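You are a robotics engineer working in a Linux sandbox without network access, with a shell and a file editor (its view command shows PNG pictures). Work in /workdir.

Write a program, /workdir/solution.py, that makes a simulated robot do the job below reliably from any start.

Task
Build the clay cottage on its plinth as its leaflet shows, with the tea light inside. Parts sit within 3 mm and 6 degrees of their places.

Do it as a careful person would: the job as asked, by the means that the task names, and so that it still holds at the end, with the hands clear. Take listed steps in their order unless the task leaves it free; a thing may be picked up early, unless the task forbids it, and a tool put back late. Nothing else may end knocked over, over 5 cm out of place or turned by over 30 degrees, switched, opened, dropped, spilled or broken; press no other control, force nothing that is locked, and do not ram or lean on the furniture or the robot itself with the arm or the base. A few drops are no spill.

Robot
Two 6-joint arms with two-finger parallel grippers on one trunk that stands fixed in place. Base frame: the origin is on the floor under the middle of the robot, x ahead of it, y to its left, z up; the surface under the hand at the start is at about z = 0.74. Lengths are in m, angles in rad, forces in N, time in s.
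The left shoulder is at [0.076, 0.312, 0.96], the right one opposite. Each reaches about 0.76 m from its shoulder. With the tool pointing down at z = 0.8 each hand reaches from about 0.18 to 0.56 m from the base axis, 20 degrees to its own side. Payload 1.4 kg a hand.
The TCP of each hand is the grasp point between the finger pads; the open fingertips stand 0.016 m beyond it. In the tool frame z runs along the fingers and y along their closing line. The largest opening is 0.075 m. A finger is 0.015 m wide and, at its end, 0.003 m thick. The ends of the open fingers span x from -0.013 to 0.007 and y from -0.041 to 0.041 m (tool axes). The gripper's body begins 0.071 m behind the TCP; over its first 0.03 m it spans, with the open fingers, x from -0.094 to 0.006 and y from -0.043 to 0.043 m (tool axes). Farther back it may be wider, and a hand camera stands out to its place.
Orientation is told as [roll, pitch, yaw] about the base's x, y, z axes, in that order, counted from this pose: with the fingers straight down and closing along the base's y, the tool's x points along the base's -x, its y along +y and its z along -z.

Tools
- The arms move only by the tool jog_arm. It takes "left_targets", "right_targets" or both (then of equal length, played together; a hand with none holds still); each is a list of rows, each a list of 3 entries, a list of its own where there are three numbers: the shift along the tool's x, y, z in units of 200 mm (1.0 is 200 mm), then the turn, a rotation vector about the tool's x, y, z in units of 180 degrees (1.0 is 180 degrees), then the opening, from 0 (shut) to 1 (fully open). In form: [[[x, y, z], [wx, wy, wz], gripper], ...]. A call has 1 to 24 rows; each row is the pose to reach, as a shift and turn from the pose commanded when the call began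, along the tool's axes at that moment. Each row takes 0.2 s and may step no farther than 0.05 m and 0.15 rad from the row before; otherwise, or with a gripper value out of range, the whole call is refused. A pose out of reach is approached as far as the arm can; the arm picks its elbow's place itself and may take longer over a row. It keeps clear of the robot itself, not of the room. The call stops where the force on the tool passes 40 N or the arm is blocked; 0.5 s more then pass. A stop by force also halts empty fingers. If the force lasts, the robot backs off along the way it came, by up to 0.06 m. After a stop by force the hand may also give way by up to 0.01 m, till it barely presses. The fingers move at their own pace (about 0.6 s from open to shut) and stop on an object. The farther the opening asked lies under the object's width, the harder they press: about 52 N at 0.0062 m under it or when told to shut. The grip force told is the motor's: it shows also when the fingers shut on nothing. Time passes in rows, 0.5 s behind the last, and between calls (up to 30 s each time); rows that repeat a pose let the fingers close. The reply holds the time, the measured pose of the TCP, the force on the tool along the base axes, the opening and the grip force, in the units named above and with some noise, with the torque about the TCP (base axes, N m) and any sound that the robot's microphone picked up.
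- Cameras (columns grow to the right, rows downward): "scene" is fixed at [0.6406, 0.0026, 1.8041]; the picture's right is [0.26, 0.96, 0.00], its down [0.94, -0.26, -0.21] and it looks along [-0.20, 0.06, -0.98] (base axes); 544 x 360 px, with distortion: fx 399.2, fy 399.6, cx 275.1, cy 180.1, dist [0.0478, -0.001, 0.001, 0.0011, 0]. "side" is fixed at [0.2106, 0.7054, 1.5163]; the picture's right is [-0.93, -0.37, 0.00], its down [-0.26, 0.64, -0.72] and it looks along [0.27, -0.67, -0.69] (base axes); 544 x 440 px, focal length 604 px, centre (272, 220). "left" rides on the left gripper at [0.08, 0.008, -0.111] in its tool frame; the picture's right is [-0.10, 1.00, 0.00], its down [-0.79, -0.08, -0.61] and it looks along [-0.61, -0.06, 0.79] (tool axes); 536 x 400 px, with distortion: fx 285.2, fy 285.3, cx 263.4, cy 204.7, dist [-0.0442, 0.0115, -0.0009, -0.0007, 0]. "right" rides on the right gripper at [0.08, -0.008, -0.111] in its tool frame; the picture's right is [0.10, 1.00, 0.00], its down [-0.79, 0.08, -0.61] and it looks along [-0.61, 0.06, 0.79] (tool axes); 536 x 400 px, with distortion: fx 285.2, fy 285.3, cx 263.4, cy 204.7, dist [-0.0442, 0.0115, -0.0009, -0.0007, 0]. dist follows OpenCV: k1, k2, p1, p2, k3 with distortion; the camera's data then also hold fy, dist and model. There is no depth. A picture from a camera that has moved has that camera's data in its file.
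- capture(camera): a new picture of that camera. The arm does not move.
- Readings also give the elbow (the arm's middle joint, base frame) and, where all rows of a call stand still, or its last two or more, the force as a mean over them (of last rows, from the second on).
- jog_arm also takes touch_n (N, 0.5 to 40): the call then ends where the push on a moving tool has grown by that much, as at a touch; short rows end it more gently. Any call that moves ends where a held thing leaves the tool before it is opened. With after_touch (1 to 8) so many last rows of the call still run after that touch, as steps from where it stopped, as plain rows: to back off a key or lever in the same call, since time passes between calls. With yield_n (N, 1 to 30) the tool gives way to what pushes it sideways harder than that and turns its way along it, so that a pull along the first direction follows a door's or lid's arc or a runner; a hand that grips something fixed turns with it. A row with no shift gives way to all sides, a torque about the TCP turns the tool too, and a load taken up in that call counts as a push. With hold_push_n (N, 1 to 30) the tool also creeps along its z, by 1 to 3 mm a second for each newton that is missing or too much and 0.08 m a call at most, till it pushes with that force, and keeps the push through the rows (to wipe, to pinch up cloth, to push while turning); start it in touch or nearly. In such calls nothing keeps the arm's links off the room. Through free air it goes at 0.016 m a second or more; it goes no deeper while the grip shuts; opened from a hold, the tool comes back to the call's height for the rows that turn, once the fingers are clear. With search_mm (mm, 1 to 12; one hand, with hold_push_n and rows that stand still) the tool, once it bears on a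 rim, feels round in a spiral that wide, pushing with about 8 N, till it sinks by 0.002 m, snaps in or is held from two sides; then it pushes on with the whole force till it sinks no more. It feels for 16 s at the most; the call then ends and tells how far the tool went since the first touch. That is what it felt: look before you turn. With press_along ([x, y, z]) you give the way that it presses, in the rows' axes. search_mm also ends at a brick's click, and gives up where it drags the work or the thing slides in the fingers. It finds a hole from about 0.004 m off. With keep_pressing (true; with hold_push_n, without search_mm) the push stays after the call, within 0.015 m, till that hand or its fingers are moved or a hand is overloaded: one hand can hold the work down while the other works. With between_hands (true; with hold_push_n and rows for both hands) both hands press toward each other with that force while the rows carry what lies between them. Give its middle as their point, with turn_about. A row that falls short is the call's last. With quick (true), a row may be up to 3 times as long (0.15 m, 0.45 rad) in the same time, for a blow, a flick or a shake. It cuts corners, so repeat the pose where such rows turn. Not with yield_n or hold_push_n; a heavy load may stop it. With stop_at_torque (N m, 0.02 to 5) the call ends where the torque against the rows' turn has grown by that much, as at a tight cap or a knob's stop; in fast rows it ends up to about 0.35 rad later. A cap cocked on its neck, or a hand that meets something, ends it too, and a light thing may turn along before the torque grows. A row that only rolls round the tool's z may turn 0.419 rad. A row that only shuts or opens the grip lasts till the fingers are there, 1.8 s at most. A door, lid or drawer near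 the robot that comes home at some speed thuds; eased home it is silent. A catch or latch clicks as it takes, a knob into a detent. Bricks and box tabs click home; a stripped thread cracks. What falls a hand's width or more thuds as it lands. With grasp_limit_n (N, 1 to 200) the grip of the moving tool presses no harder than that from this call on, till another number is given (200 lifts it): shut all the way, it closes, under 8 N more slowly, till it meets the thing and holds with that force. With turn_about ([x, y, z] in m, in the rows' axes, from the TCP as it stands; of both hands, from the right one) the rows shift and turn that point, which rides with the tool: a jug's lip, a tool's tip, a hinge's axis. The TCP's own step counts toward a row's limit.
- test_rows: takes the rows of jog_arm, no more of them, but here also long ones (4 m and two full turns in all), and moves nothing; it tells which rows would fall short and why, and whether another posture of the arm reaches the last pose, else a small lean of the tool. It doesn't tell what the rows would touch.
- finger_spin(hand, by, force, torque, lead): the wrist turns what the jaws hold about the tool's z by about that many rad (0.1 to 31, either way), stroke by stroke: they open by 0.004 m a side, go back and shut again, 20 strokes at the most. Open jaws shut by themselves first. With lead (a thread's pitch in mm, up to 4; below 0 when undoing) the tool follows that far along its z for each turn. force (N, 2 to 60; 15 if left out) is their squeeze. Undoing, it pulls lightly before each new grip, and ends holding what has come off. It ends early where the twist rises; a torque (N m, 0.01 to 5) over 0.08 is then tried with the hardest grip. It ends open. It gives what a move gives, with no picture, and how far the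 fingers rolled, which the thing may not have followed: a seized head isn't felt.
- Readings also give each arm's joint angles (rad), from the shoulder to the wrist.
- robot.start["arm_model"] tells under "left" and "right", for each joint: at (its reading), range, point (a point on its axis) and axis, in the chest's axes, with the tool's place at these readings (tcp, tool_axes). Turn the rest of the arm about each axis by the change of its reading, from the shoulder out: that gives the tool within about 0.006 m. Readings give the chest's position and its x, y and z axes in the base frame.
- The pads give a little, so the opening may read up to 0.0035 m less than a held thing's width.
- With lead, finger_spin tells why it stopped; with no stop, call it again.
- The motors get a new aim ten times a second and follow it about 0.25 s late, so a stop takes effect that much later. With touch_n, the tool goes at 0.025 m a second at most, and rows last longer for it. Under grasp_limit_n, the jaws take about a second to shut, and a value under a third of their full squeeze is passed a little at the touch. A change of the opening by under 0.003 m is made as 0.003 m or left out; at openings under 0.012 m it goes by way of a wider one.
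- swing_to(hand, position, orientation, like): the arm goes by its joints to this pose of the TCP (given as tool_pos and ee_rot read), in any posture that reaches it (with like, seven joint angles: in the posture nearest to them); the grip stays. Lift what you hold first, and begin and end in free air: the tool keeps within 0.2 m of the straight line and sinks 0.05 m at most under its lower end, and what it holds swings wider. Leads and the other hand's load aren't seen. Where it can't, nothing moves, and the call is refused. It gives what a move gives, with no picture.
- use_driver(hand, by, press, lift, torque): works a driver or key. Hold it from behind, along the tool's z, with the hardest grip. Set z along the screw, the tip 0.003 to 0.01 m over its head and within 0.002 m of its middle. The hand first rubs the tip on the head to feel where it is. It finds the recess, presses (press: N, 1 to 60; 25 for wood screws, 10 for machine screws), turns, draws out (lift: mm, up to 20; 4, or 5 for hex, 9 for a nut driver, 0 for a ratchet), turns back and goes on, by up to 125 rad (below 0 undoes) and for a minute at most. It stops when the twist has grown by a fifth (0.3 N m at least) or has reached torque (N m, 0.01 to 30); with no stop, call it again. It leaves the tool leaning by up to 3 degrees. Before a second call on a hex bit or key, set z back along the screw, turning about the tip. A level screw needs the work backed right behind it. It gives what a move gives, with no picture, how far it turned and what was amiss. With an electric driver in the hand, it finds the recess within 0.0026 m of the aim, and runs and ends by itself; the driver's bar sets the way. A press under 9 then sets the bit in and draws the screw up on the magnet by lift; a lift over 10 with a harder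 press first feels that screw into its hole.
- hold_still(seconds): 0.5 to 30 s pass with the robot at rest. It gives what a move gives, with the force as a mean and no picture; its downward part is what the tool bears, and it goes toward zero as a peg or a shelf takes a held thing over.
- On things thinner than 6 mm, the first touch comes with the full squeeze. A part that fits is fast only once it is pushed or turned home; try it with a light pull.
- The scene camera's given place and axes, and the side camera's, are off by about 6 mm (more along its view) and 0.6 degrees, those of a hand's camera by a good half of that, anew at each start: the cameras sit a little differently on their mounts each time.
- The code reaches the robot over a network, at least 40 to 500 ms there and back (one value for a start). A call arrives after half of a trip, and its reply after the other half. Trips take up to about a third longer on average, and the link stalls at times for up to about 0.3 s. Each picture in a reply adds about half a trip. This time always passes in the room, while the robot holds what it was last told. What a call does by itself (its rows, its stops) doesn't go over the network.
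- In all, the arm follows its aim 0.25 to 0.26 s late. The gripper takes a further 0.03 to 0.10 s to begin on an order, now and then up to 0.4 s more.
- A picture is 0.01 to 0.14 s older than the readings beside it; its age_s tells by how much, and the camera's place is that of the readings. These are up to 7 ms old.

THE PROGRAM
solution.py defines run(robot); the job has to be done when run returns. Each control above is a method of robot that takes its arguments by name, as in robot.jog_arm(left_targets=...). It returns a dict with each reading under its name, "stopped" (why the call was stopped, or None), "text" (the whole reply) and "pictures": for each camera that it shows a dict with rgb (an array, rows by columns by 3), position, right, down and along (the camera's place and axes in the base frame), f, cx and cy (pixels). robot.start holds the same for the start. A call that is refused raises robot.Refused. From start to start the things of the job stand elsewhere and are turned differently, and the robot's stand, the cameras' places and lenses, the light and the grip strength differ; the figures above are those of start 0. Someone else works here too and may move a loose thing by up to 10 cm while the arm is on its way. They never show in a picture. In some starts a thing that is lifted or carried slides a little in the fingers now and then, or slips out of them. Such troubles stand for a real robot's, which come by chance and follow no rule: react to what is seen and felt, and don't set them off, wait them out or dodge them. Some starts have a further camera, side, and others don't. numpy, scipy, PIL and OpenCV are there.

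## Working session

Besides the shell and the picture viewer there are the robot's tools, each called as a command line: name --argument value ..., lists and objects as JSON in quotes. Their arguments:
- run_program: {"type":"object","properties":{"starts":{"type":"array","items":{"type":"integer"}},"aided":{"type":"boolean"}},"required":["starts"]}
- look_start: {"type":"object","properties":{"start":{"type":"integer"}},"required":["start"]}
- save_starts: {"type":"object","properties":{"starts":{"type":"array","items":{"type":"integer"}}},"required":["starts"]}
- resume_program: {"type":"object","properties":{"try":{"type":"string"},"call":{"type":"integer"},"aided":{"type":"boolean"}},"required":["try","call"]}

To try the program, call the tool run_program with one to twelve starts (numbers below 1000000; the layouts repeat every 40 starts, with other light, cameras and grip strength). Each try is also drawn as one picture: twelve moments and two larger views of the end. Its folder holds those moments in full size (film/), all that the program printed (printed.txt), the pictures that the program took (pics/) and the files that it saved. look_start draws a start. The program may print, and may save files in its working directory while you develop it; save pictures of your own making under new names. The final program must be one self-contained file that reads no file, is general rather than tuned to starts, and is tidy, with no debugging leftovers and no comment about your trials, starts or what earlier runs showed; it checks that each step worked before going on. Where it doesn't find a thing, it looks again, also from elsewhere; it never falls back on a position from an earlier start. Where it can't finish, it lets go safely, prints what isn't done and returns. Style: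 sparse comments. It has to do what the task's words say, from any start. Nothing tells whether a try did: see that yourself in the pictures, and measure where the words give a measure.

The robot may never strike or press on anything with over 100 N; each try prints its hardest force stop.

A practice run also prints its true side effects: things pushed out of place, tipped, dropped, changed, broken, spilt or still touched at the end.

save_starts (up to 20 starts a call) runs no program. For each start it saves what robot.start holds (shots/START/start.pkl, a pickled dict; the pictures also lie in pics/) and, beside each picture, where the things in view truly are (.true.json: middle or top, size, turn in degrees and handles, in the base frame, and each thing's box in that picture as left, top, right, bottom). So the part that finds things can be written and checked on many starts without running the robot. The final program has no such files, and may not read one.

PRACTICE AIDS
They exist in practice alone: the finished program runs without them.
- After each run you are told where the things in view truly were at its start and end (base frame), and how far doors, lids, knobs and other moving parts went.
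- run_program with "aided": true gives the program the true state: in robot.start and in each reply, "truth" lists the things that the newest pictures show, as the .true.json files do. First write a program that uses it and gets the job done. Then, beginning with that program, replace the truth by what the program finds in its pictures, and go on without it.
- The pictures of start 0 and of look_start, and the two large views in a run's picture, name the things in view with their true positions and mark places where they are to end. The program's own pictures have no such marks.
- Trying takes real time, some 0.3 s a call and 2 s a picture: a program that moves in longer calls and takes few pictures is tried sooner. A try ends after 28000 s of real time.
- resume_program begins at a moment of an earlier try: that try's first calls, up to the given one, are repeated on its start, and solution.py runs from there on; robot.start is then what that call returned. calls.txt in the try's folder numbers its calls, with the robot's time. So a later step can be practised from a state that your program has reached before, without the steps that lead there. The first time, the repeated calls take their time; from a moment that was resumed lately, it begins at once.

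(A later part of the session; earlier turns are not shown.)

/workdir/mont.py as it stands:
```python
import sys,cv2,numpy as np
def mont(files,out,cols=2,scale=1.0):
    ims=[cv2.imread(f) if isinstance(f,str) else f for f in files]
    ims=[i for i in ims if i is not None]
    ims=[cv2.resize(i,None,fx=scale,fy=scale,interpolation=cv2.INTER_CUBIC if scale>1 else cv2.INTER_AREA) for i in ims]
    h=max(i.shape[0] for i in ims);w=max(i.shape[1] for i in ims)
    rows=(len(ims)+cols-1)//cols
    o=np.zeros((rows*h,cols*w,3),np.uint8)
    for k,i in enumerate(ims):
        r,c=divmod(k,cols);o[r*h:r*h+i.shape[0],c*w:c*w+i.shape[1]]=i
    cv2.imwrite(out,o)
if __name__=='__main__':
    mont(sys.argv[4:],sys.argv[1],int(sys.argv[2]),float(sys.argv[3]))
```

View /workdir/v/c.png

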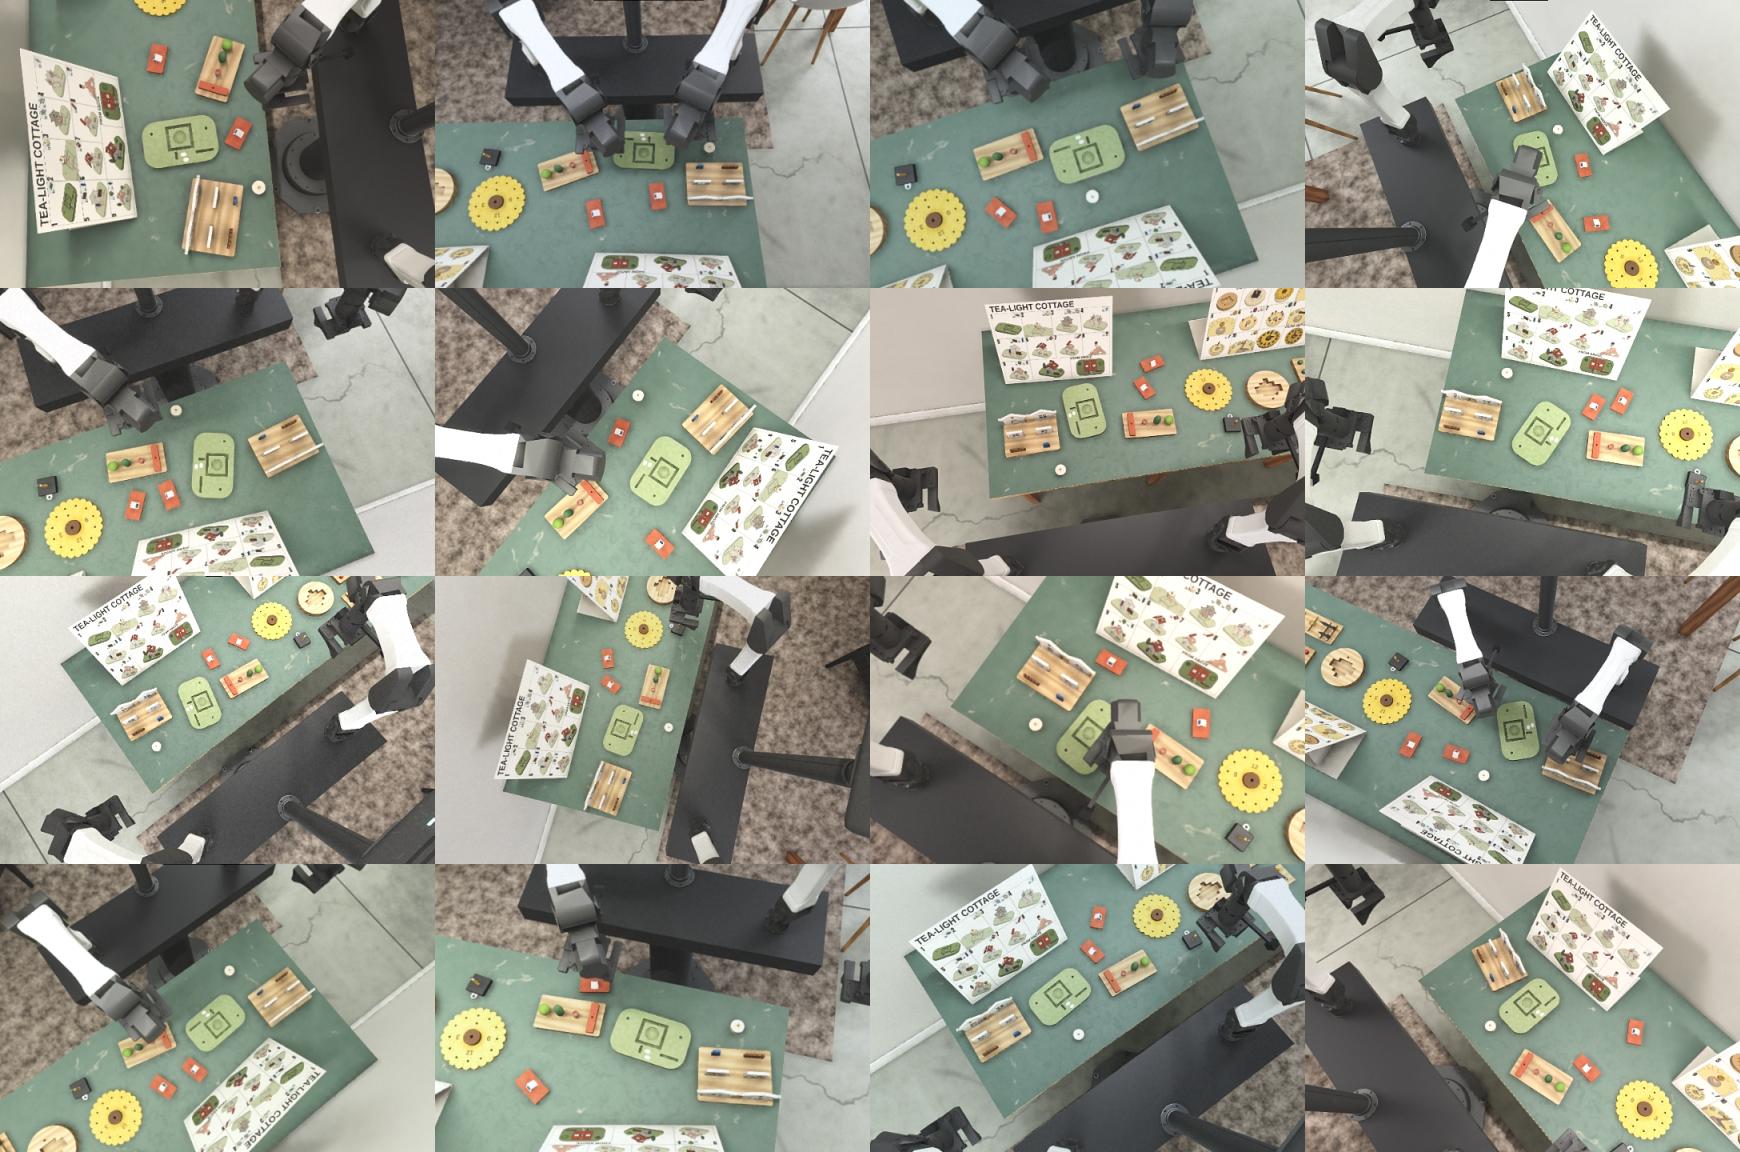

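View /workdir/v/d.png

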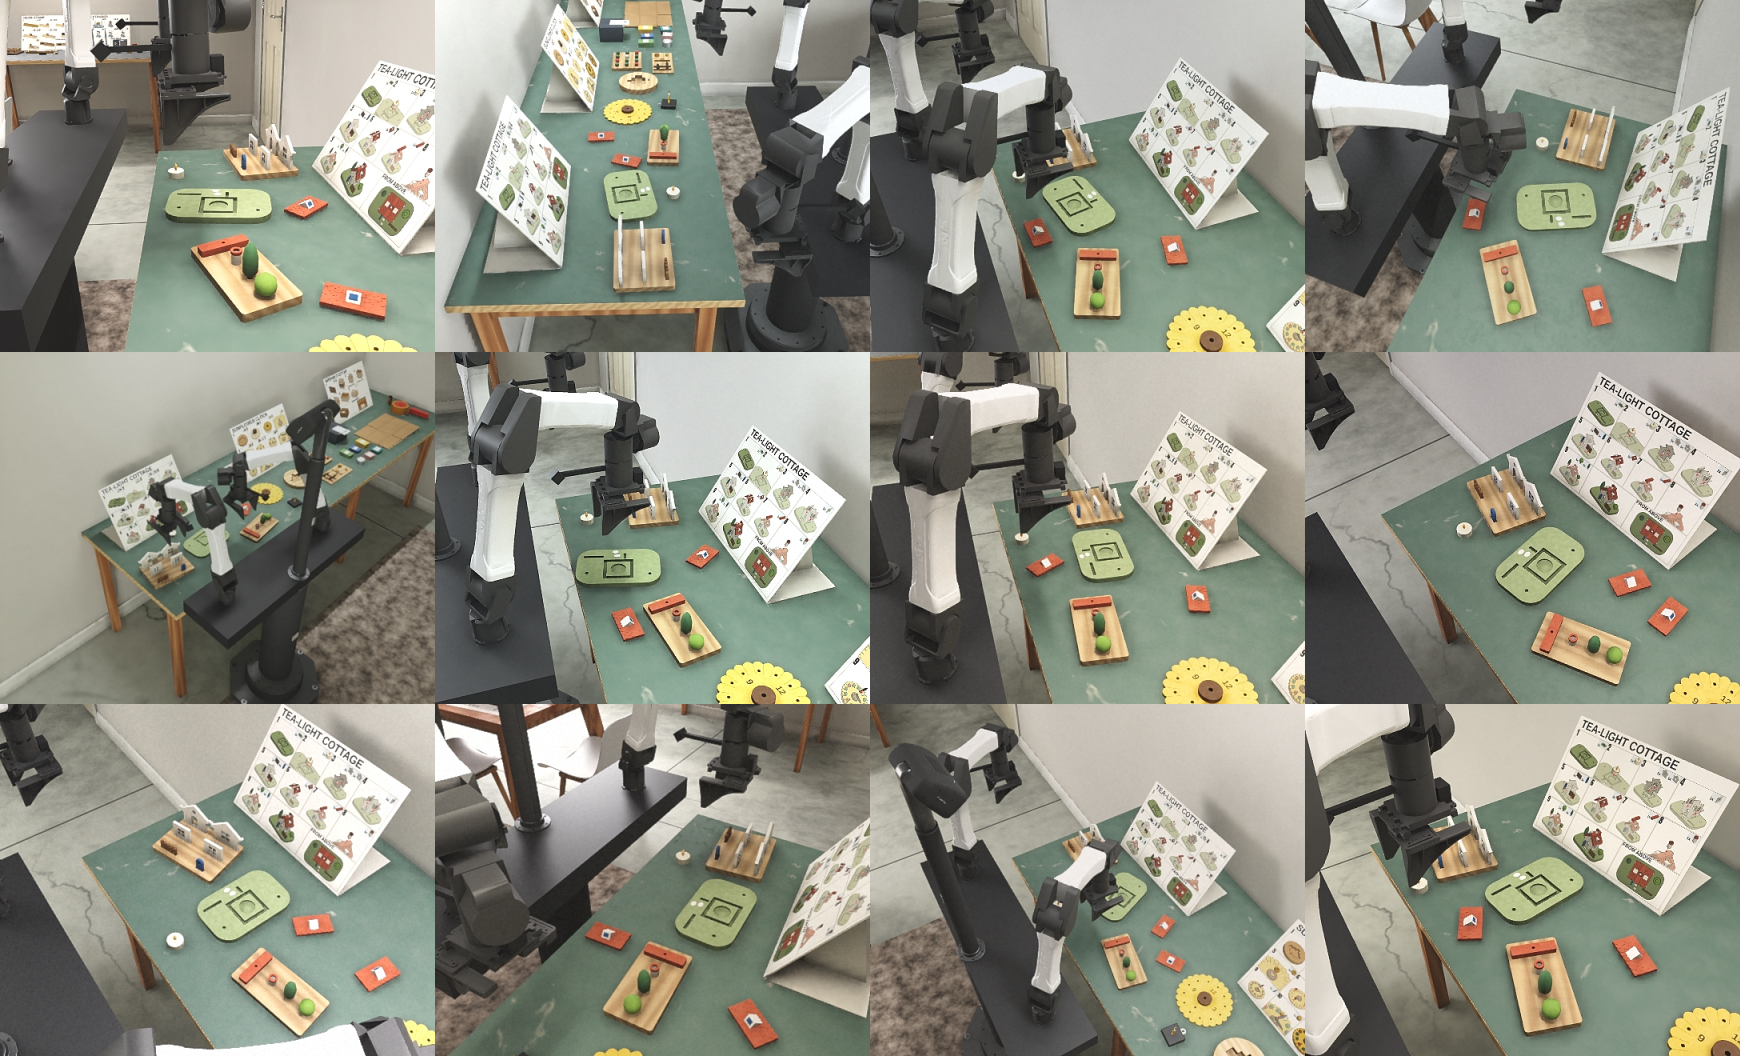

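```bash
mkdir -p /workdir/src /workdir/exp; cd /workdir; cat > src/base0.py <<'E'
import numpy as np, cv2, pickle, time
from scipy.spatial.transform import Rotation as Rot
R0=np.diag([-1.,1,-1])
def rv(v): return Rot.from_rotvec(v).as_matrix()
def logr(R): return Rot.from_matrix(R).as_rotvec()
def rz(a): return rv([0,0,a])
def ry(a): return rv([0,a,0])
def rx(a): return rv([a,0,0])
def rpy(e): return rz(e[2])@ry(e[1])@rx(e[0])@R0
def tool(yaw=0,pitch=0,roll=0): return rz(np.radians(yaw))@ry(-np.radians(pitch))@rx(np.radians(roll))@R0
class Arm:
    def __init__(s,robot,side):
        s.r=robot;s.side=side;s.last=robot.start;s.p,s.R=s.meas();s.g=1.0
    def meas(s):
        return np.array(s.last[s.side+'_tool_pos']),rpy(s.last[s.side+'_ee_rot'])
    def go(s,p,R=None,g=None,step=0.035,rstep=0.13,hold=0,**kw):
        p=np.array(p,float);R=s.R if R is None else R
        if g is not None: s.g=g
        while True:
            d=s.R.T@(p-s.p);w=logr(s.R.T@R)
            n=max(1,int(np.ceil(max(np.linalg.norm(d)/step,np.linalg.norm(w)/rstep))))
            m=min(n,24-hold)
            rows=[[list(d*k/n/0.2),list(w*k/n/np.pi),s.g] for k in range(1,m+1)]
            rows+=[rows[-1]]*hold
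            s.last=s.r.jog_arm(**{s.side+'_targets':rows},**kw)
            s.p=s.p+s.R@d*m/n;s.R=s.R@rv(w*m/n)
            if m==n or s.last['stopped']: break
        mp,mR=s.meas()
        print(s.side,'t',s.last['t'],'cmd',s.p.round(4),'err',((mp-s.p)*1000).round(1),np.degrees(logr(mR@s.R.T)).round(1),'F',s.last[s.side+'_ft_force'],'q',s.last[s.side+'_joint angles'],s.last['stopped'])
        return s.last
E
cat > exp/e1.py <<'E'
def run(robot):
    A=Arm(robot,'right');L=Arm(robot,'left')
    out=[]
    def cap(c,tag):
        r=robot.capture(camera=c);out.append((tag,r));return r
    print(robot.start.keys()); print(robot.start.get('truth'))
    r=A.go([0.35,-0.05,1.0],tool(20,25));print(r['text']);print(r.keys(),r['pictures'].keys())
    r=cap('right','a');print(r['text']);print(r.keys(),r['pictures'].keys())
    print(robot.test_rows(right_targets=[[[0,0,2.0],[0,0,0],1.0]]))
    A.go([0.55,0.0,0.98],tool(10,65));cap('right','leaf')
    A.go([0.62,0.0,0.95],tool(10,65));cap('right','leaf')
    A.go([0.62,0.0,0.88],tool(10,65));cap('right','leaf')
    A.go([0.45,-0.05,0.95],tool(10,30))
    A.go([0.44,0.04,0.86],tool(40,0));cap('right','plinth')
    A.go([0.44,0.04,0.80],tool(40,0));cap('right','plinth')
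    A.go([0.48,0.04,0.80],tool(40,15));cap('right','plinth')
    A.go([0.46,-0.1,0.88],tool(0,0))
    A.go([0.48,-0.25,0.86],tool(0,0));cap('right','peg')
    A.go([0.47,-0.20,0.82],tool(0,20));cap('right','peg')
    A.go([0.44,-0.25,0.80],tool(0,50));cap('right','peg')
    A.go([0.48,-0.25,0.90],tool(0,40))
    A.go([0.644,-0.097,0.80],tool(20,45));cap('right','roof')
    A.go([0.652,-0.275,0.80],tool(0,45));cap('right','roof')
    A.go([0.35,-0.4,0.95],tool(0,0))
    L.go([0.45,0.25,0.9],tool(0,10));cap('left','slot')
    L.go([0.52,0.25,0.87],tool(0,35));cap('left','slot')
    L.go([0.57,0.25,0.87],tool(0,55));cap('left','slot')
    L.go([0.62,0.17,0.95],tool(-10,65));cap('left','leaf')
    L.go([0.62,0.17,0.88],tool(-10,65));cap('left','leaf')
    L.go([0.35,0.4,0.95],tool(0,0))
    cap('scene','end')
    pickle.dump(out,open('out.pkl','wb'))
E
cat src/base0.py exp/e1.py > solution.py
```

```text
(no output)
```

run_program --starts '[0]' --aided true

```text
start 0: the program ran to its end; ended at 47 s after 41 calls; force stops 0; side effects: none; picture: runs/004_start0/film.png
truly, at the start (base frame, m): cottage plinth middle [0.441, 0.046, 0.747], turned -8.0 degrees; doorway gable middle [0.599, 0.304, 0.789], turned -88.0 degrees; window gable middle [0.601, 0.199, 0.789], turned -88.0 degrees; side wall middle [0.544, 0.302, 0.773], turned -88.0 degrees; side wall middle [0.547, 0.198, 0.773], turned -88.0 degrees; clay door middle [0.492, 0.196, 0.768], turned -88.0 degrees; clay fence middle [0.489, 0.3, 0.763], turned -88.0 degrees; roof half middle [0.644, -0.097, 0.752], turned -143.0 degrees; roof half middle [0.652, -0.275, 0.752], turned -162.0 degrees; roof ridge middle [0.483, -0.181, 0.756], turned -94.0 degrees; chimney middle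 [0.479, -0.228, 0.763], turned -94.0 degrees; poplar tree middle [0.476, -0.273, 0.78], turned -94.0 degrees; round tree middle [0.472, -0.318, 0.766], turned -94.0 degrees; battery tea light middle [0.671, 0.309, 0.758], turned -79.0 degrees; peg board middle [0.478, -0.248, 0.747], turned -94.0 degrees; slotted board middle [0.545, 0.25, 0.747], turned -88.0 degrees
truly, at the end (base frame, m): cottage plinth middle [0.441, 0.046, 0.747], turned -8.0 degrees; doorway gable middle [0.599, 0.304, 0.789], turned -88.0 degrees; window gable middle [0.601, 0.199, 0.789], turned -88.0 degrees; side wall middle [0.544, 0.302, 0.773], turned -88.0 degrees; side wall middle [0.547, 0.198, 0.773], turned -88.0 degrees; clay door middle [0.492, 0.196, 0.768], turned -88.0 degrees; clay fence middle [0.489, 0.3, 0.763], turned -88.0 degrees; roof half middle [0.644, -0.097, 0.752], turned -143.0 degrees; roof half middle [0.652, -0.275, 0.752], turned -162.0 degrees; roof ridge middle [0.483, -0.181, 0.756], turned -94.0 degrees; chimney middle [0.479, -0.228, 0.763], turned -94.0 degrees; poplar tree middle [0.476, -0.273, 0.78], turned -94.0 degrees; round tree middle [0.472, -0.318, 0.766], turned -94.0 degrees; battery tea light middle [0.671, 0.309, 0.758], turned -79.0 degrees; clock movement middle [0.442, -0.511, 0.774], turned -98.0 degrees; peg board middle [0.478, -0.248, 0.747], turned -94.0 degrees
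 26. ] [ 5.4 -9.4 -7.6] F [-2.3, -3.6, 0.8] q [0.695, 1.187, 0.0, 0.337, 1.435, 1.614, 0.126] None
right t 13.6 cmd [0.44 0.04 0.8 ] err [  5.  -24.3  12.4] [ 1.9 -5.6 -7.4] F [4.5, 3.1, 0.8] q [0.691, 1.208, 0.0, 0.595, 1.244, 1.614, 0.119] None
right t 15.3 cmd [0.48 0.04 0.8 ] err [  8.1 -22.5  25.6] [ 3.  -6.6 -7.2] F [2.2, 2.5, 1.0] q [0.649, 0.96, 0.0, 1.037, 0.761, 1.625, 0.065] None
right t 17.7 cmd [ 0.46 -0.1   0.88] err [-18.  -23.3  11.8] [ 2.7 -6.9 -6.5] F [0.8, 0.7, 0.0] q [0.386, 0.642, 0.0, 1.311, 1.059, 1.58, 0.499] None
right t 19.5 cmd [ 0.48 -0.25  0.86] err [-33.9 -24.8   7.3] [ 2.9 -6.7 -7.2] F [-0.1, 0.4, -0.2] q [0.031, 0.557, 0.0, 1.55, 0.915, 1.532, 0.159] None
right t 21.2 cmd [ 0.47 -0.2   0.82] err [-22.8 -23.7   8.6] [ 3.  -6.3 -7. ] F [-0.1, -1.5, 1.1] q [0.197, 0.382, 0.0, 2.025, 0.283, 1.656, 0.311] None
right t 23.5 cmd [ 0.44 -0.25  0.8 ] err [-23.6 -15.    5.6] [ 3.6 -6.8 -6.8] F [0.1, -0.3, 0.5] q [0.162, 0.298, 0.0, 2.737, -0.873, 1.765, 0.211] None
right t 25.5 cmd [ 0.48 -0.25  0.9 ] err [-38.5 -25.1   3.8] [ 3.  -6.2 -7.2] F [-1.9, 0.1, -0.9] q [0.093, -0.002, 0.0, 2.316, 0.03, 1.684, 0.192] None
right t 27.8 cmd [ 0.644 -0.097  0.8  ] err [-10.1 -43.4  40.1] [ 3.2 -7.  -7.5] F [-4.1, -1.3, -0.1] q [0.278, 0.806, 0.0, 1.508, -0.091, 1.606, 0.051] None
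right t 30.2 cmd [ 0.652 -0.275  0.8  ] err [-31.5 -41.4  22.6] [ 3.  -6.2 -6.7] F [-0.4, -0.5, -0.7] q [-0.028, 0.735, 0.0, 1.703, -0.187, 1.602, 0.099] None
right t 33.6 cmd [ 0.35 -0.4   0.95] err [-58.6 -10.4 -16.8] [ 3.3 -6.9 -7. ] F [1.5, -1.6, 0.8] q [-0.454, 0.031, 0.0, 1.967, 1.052, 1.473, -0.326] None
left t 36.2 cmd [0.45 0.25 0.9 ] err [-2.6  0.   0.5] [-0.2 -0.  -0.1] F [-2.9, 0.8, -0.2] q [0.122, 0.49, 0.0, 1.511, 0.965, 1.588, 0.12] None
left t 38.1 cmd [0.52 0.25 0.87] err [-0.7 -0.1 -1.2] [-0.2  0.6 -0. ] F [-2.0, 0.6, -1.3] q [0.122, 0.447, 0.0, 1.798, 0.298, 1.637, 0.103] None
left t 40.0 cmd [0.57 0.25 0.87] err [ 1.7 -0.9  3.2] [-0.5 -0.5 -0.1] F [0.4, -0.4, 1.1] q [0.124, 0.468, 0.0, 1.981, -0.272, 1.669, 0.077] None
left t 41.9 cmd [0.62 0.17 0.95] err [-0.9  2.9  3.2] [-0.1 -0.1  0.5] F [1.1, -0.6, 0.1] q [0.241, 0.482, 0.0, 1.735, -0.211, 1.637, 0.033] None
left t 43.5 cmd [0.62 0.17 0.88] err [-0.3  2.9  3.2] [-0.1  0.2  0.5] F [0.6, -0.2, 1.0] q [0.239, 0.616, 0.0, 1.831, -0.436, 1.635, 0.033] None
left t 46.9 cmd [0.35 0.4  0.95] err [-1.4 -2.2 -0.8] [-0.  -0.3  0. ] F [0.0, 0.2, -0.8] q [-0.288, 0.284, 0.0, 1.62, 1.232, 1.569, -0.286] None
```

```bash
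cd /workdir; ls runs/004_start0 runs/004_start0/pics; cut -c1-420 runs/004_start0/printed.txt | head -75; head -8 runs/004_start0/calls.txt | cut -c1-300
```

```text
runs/004_start0:
calls.txt
film
film.png
out.pkl
pics
printed.txt
solution.py

runs/004_start0/pics:
000_left.json
000_left.png
000_right.json
000_right.png
000_scene.json
000_scene.png
000_side.json
000_side.png
002_right.json
002_right.png
005_right.json
005_right.png
008_right.json
008_right.png
010_right.json
010_right.png
014_right.json
014_right.png
016_right.json
016_right.png
018_right.json
018_right.png
022_right.json
022_right.png
024_right.json
024_right.png
027_right.json
027_right.png
030_right.json
030_right.png
033_right.json
033_right.png
037_left.json
037_left.png
039_left.json
039_left.png
041_left.json
041_left.png
044_left.json
044_left.png
046_left.json
046_left.png
048_scene.json
048_scene.png
dict_keys(['stopped', 'text', 't', 'left_tool_pos', 'left_ee_rot', 'left_ft_force', 'left_wrist_torque', 'left_grip_width', 'left_grip_force', 'left_joint angles', 'left_elbow', 'right_tool_pos', 'right_ee_rot', 'right_ft_force', 'right_wrist_torque', 'right_grip_width', 'right_grip_force', 'right_joint angles', 'right_elbow', 'chest position', 'chest axes', 'truth', 'pictures', 'arm_model'])
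[{'name': 'cottage plinth', 'centre': [0.441, 0.046, 0.747], 'size': [0.215, 0.136, 0.014], 'yaw': -8.0, 'tilt': 0, 'foot_top_z': [0.74, 0.754]}, {'name': 'doorway gable', 'centre': [0.599, 0.304, 0.789], 'size': [0.105, 0.008, 0.086], 'yaw': -88.0, 'tilt': 0, 'foot_top_z': [0.746, 0.833]}, {'name': 'window gable', 'centre': [0.601, 0.199, 0.789], 'size': [0.105, 0.008, 0.086], 'yaw': -88.0, 'tilt': 0, 'foot_top_z': 
right t 1.7 cmd [ 0.35 -0.05  1.  ] err [-0.3  0.5 -1.3] [-0.1  0.5 -0.2] F [-0.8, -0.9, -1.2] q [0.742, 0.213, 0.0, 1.525, 1.004, 1.73, 0.365] None
t: 1.7
left_tool_pos: [0.2505, 0.4773, 0.9604]
left_ee_rot: [0.019, 0.002, 0.001]
left_ft_force: [0.4, 0.0, -0.2]
left_wrist_torque: [0.04, -0.02, 0.0]
left_grip_width: 0.0749
left_grip_force: 0.0
left_joint angles: [-0.639, 0.077, 0.0, 1.824, 1.23, 1.587, -0.637]
left_elbow: [0.0932, 0.324, 1.223]
right_tool_pos: [0.3497, -0.0495, 0.9987]
right_ee_rot: [0.002, -0.428, 0.344]
right_ft_force: [-0.8, -0.9, -1.2]
right_wrist_torque: [-0.01, 0.0, 0.0]
right_grip_width: 0.0749
right_grip_force: 0.0
right_joint angles: [0.742, 0.213, 0.0, 1.525, 1.004, 1.73, 0.365]
right_elbow: [0.1161, -0.2489, 1.218]
right joints allow a turn about the tool's z of: [1.745, -2.443]
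chest position: [0.0002, 0.0001, 0.96]
chest axes: [[1.0, 0.0, 0.0], [0.0, 1.0, 0.0], [0.0, 0.0, 1.0]]
dict_keys(['stopped', 'text', 't', 'left_tool_pos', 'left_ee_rot', 'left_ft_force', 'left_wrist_torque', 'left_grip_width', 'left_grip_force', 'left_joint angles', 'left_elbow', 'right_tool_pos', 'right_ee_rot', 'right_ft_force', 'right_wrist_torque', 'right_grip_width', 'right_grip_force', 'right_joint angles', 'right_elbow', "right joints allow a turn about the tool's z of", 'chest position', 'chest axes', 'truth',
taken
dict_keys(['stopped', 'text', 'taken', 'truth', 'pictures']) dict_keys(['right'])
{'stopped': None, 'text': 'every row is in reach', 'every row is in reach': '', 'truth': [{'name': 'cottage plinth', 'centre': [0.441, 0.046, 0.747], 'size': [0.215, 0.136, 0.014], 'yaw': -8.0, 'tilt': 0, 'foot_top_z': [0.74, 0.754]}, {'name': 'doorway gable', 'centre': [0.599, 0.304, 0.789], 'size': [0.105, 0.008, 0.086], 'yaw': -88.0, 'tilt': 0, 'foot_top_z': [0.746, 0.833]}, {'name': 'window gable', 'centre': [0.6
right t 4.3 cmd [ 0.55 -0.    0.98] err [-3.   0.8 -1.7] [-0.1  0.5  0.4] F [-1.5, -0.9, 1.0] q [0.66, 0.492, 0.0, 1.593, -0.021, 1.998, 0.218] None
right t 6.2 cmd [ 0.62 -0.    0.95] err [-1.4  0.2  2.6] [ 0.3 -0.3 -0.1] F [-4.4, -2.5, -0.3] q [0.574, 0.744, 0.0, 1.307, -0.017, 1.934, 0.18] None
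right t 7.7 cmd [ 0.62 -0.    0.88] err [0.2 2.3 3.9] [ 0.2 -0.2 -0.2] F [-1.7, -0.6, 0.7] q [0.576, 0.85, 0.0, 1.401, -0.216, 1.936, 0.18] None
right t 10.1 cmd [ 0.45 -0.05  0.95] err [ 0.5 -1.2 -4.2] [-0.6 -0.1 -0.1] F [2.5, 2.2, 1.2] q [0.611, 0.459, 0.0, 1.428, 0.778, 1.792, 0.382] None
right t 11.9 cmd [0.44 0.04 0.86] err [ 11.3 -16.8  26. ] [ 5.4 -9.4 -7.6] F [-2.3, -3.6, 0.8] q [0.695, 1.187, 0.0, 0.337, 1.435, 1.614, 0.126] None
right t 13.6 cmd [0.44 0.04 0.8 ] err [  5.  -24.3  12.4] [ 1.9 -5.6 -7.4] F [4.5, 3.1, 0.8] q [0.691, 1.208, 0.0, 0.595, 1.244, 1.614, 0.119] None
right t 15.3 cmd [0.48 0.04 0.8 ] err [  8.1 -22.5  25.6] [ 3.  -6.6 -7.2] F [2.2, 2.5, 1.0] q [0.649, 0.96, 0.0, 1.037, 0.761, 1.625, 0.065] None
right t 17.7 cmd [ 0.46 -0.1   0.88] err [-18.  -23.3  11.8] [ 2.7 -6.9 -6.5] F [0.8, 0.7, 0.0] q [0.386, 0.642, 0.0, 1.311, 1.059, 1.58, 0.499] None
right t 19.5 cmd [ 0.48 -0.25  0.86] err [-33.9 -24.8   7.3] [ 2.9 -6.7 -7.2] F [-0.1, 0.4, -0.2] q [0.031, 0.557, 0.0, 1.55, 0.915, 1.532, 0.159] None
right t 21.2 cmd [ 0.47 -0.2   0.82] err [-22.8 -23.7   8.6] [ 3.  -6.3 -7. ] F [-0.1, -1.5, 1.1] q [0.197, 0.382, 0.0, 2.025, 0.283, 1.656, 0.311] None
right t 23.5 cmd [ 0.44 -0.25  0.8 ] err [-23.6 -15.    5.6] [ 3.6 -6.8 -6.8] F [0.1, -0.3, 0.5] q [0.162, 0.298, 0.0, 2.737, -0.873, 1.765, 0.211] None
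right t 25.5 cmd [ 0.48 -0.25  0.9 ] err [-38.5 -25.1   3.8] [ 3.  -6.2 -7.2] F [-1.9, 0.1, -0.9] q [0.093, -0.002, 0.0, 2.316, 0.03, 1.684, 0.192] None
right t 27.8 cmd [ 0.644 -0.097  0.8  ] err [-10.1 -43.4  40.1] [ 3.2 -7.  -7.5] F [-4.1, -1.3, -0.1] q [0.278, 0.806, 0.0, 1.508, -0.091, 1.606, 0.051] None
right t 30.2 cmd [ 0.652 -0.275  0.8  ] err [-31.5 -41.4  22.6] [ 3.  -6.2 -6.7] F [-0.4, -0.5, -0.7] q [-0.028, 0.735, 0.0, 1.703, -0.187, 1.602, 0.099] None
right t 33.6 cmd [ 0.35 -0.4   0.95] err [-58.6 -10.4 -16.8] [ 3.3 -6.9 -7. ] F [1.5, -1.6, 0.8] q [-0.454, 0.031, 0.0, 1.967, 1.052, 1.473, -0.326] None
left t 36.2 cmd [0.45 0.25 0.9 ] err [-2.6  0.   0.5] [-0.2 -0.  -0.1] F [-2.9, 0.8, -0.2] q [0.122, 0.49, 0.0, 1.511, 0.965, 1.588, 0.12] None
left t 38.1 cmd [0.52 0.25 0.87] err [-0.7 -0.1 -1.2] [-0.2  0.6 -0. ] F [-2.0, 0.6, -1.3] q [0.122, 0.447, 0.0, 1.798, 0.298, 1.637, 0.103] None
left t 40.0 cmd [0.57 0.25 0.87] err [ 1.7 -0.9  3.2] [-0.5 -0.5 -0.1] F [0.4, -0.4, 1.1] q [0.124, 0.468, 0.0, 1.981, -0.272, 1.669, 0.077] None
left t 41.9 cmd [0.62 0.17 0.95] err [-0.9  2.9  3.2] [-0.1 -0.1  0.5] F [1.1, -0.6, 0.1] q [0.241, 0.482, 0.0, 1.735, -0.211, 1.637, 0.033] None
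left t 43.5 cmd [0.62 0.17 0.88] err [-0.3  2.9  3.2] [-0.1  0.2  0.5] F [0.6, -0.2, 1.0] q [0.239, 0.616, 0.0, 1.831, -0.436, 1.635, 0.033] None
left t 46.9 cmd [0.35 0.4  0.95] err [-1.4 -2.2 -0.8] [-0.  -0.3  0. ] F [0.0, 0.2, -0.8] q [-0.288, 0.284, 0.0, 1.62, 1.232, 1.569, -0.286] None
1 1.7 s jog_arm
2 2.0 s capture
3 2.3 s test_rows
4 4.3 s jog_arm
5 4.5 s capture
6 6.2 s jog_arm
7 6.5 s capture
8 7.7 s jog_arm
```

View /workdir/runs/004_start0/film.png

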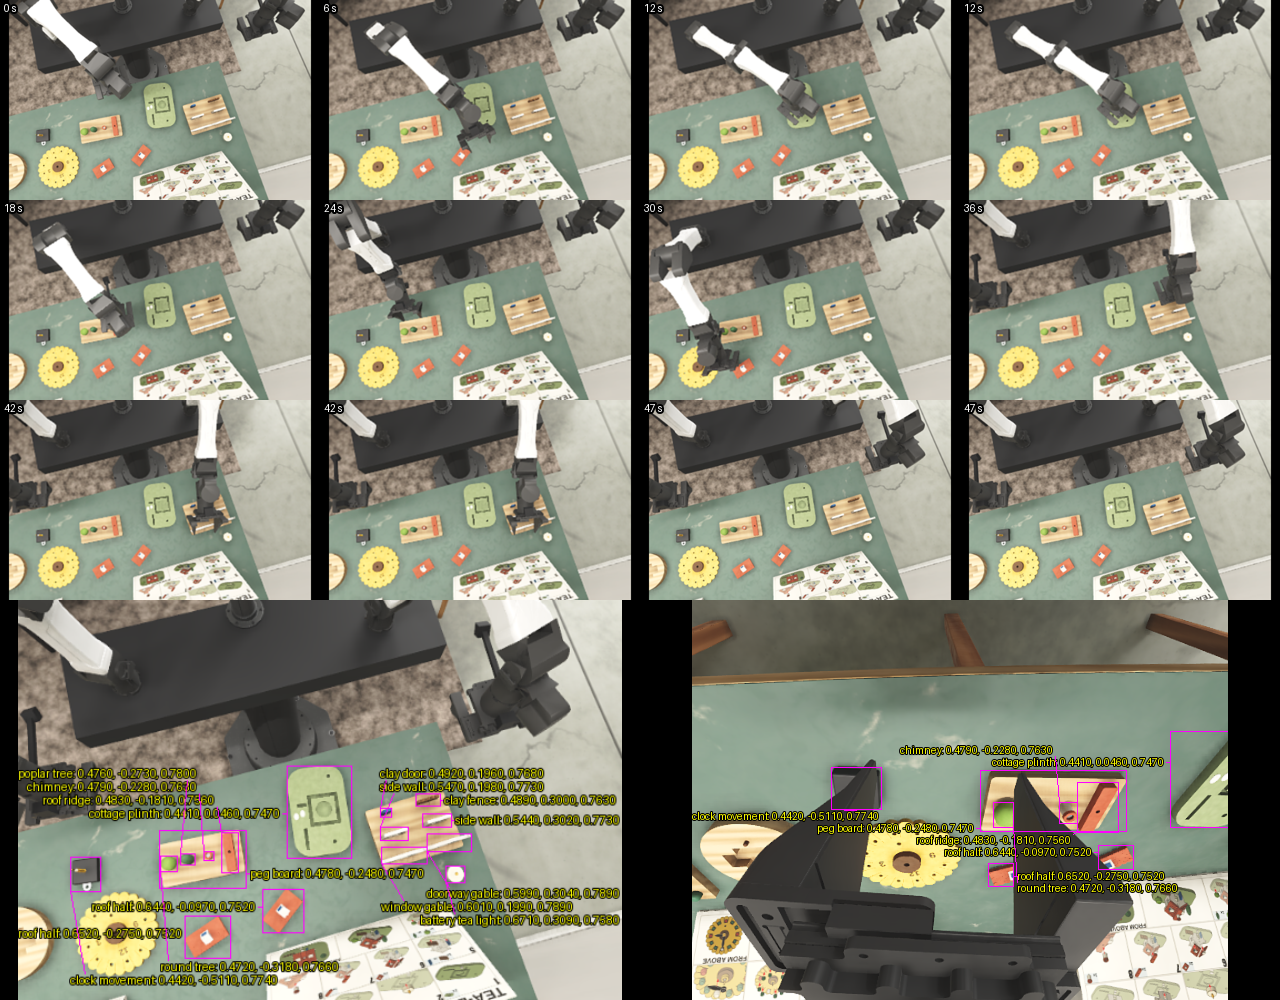

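```bash
cd /workdir; python3 - <<'E'
import cv2
from mont import mont
P='runs/004_start0/pics/'
f=lambda n:cv2.imread(P+n+'.png')[::-1,::-1]
mont([f('008_right'),f('010_right'),f('044_left'),f('046_left')],'v/a.png',2,1.7)
mont([f(n) for n in ['014_right','016_right','018_right','022_right','024_right','027_right','030_right','033_right','037_left','039_left','041_left']],'v/b.png',3,1.0)
E
```

```text
(no output)
```

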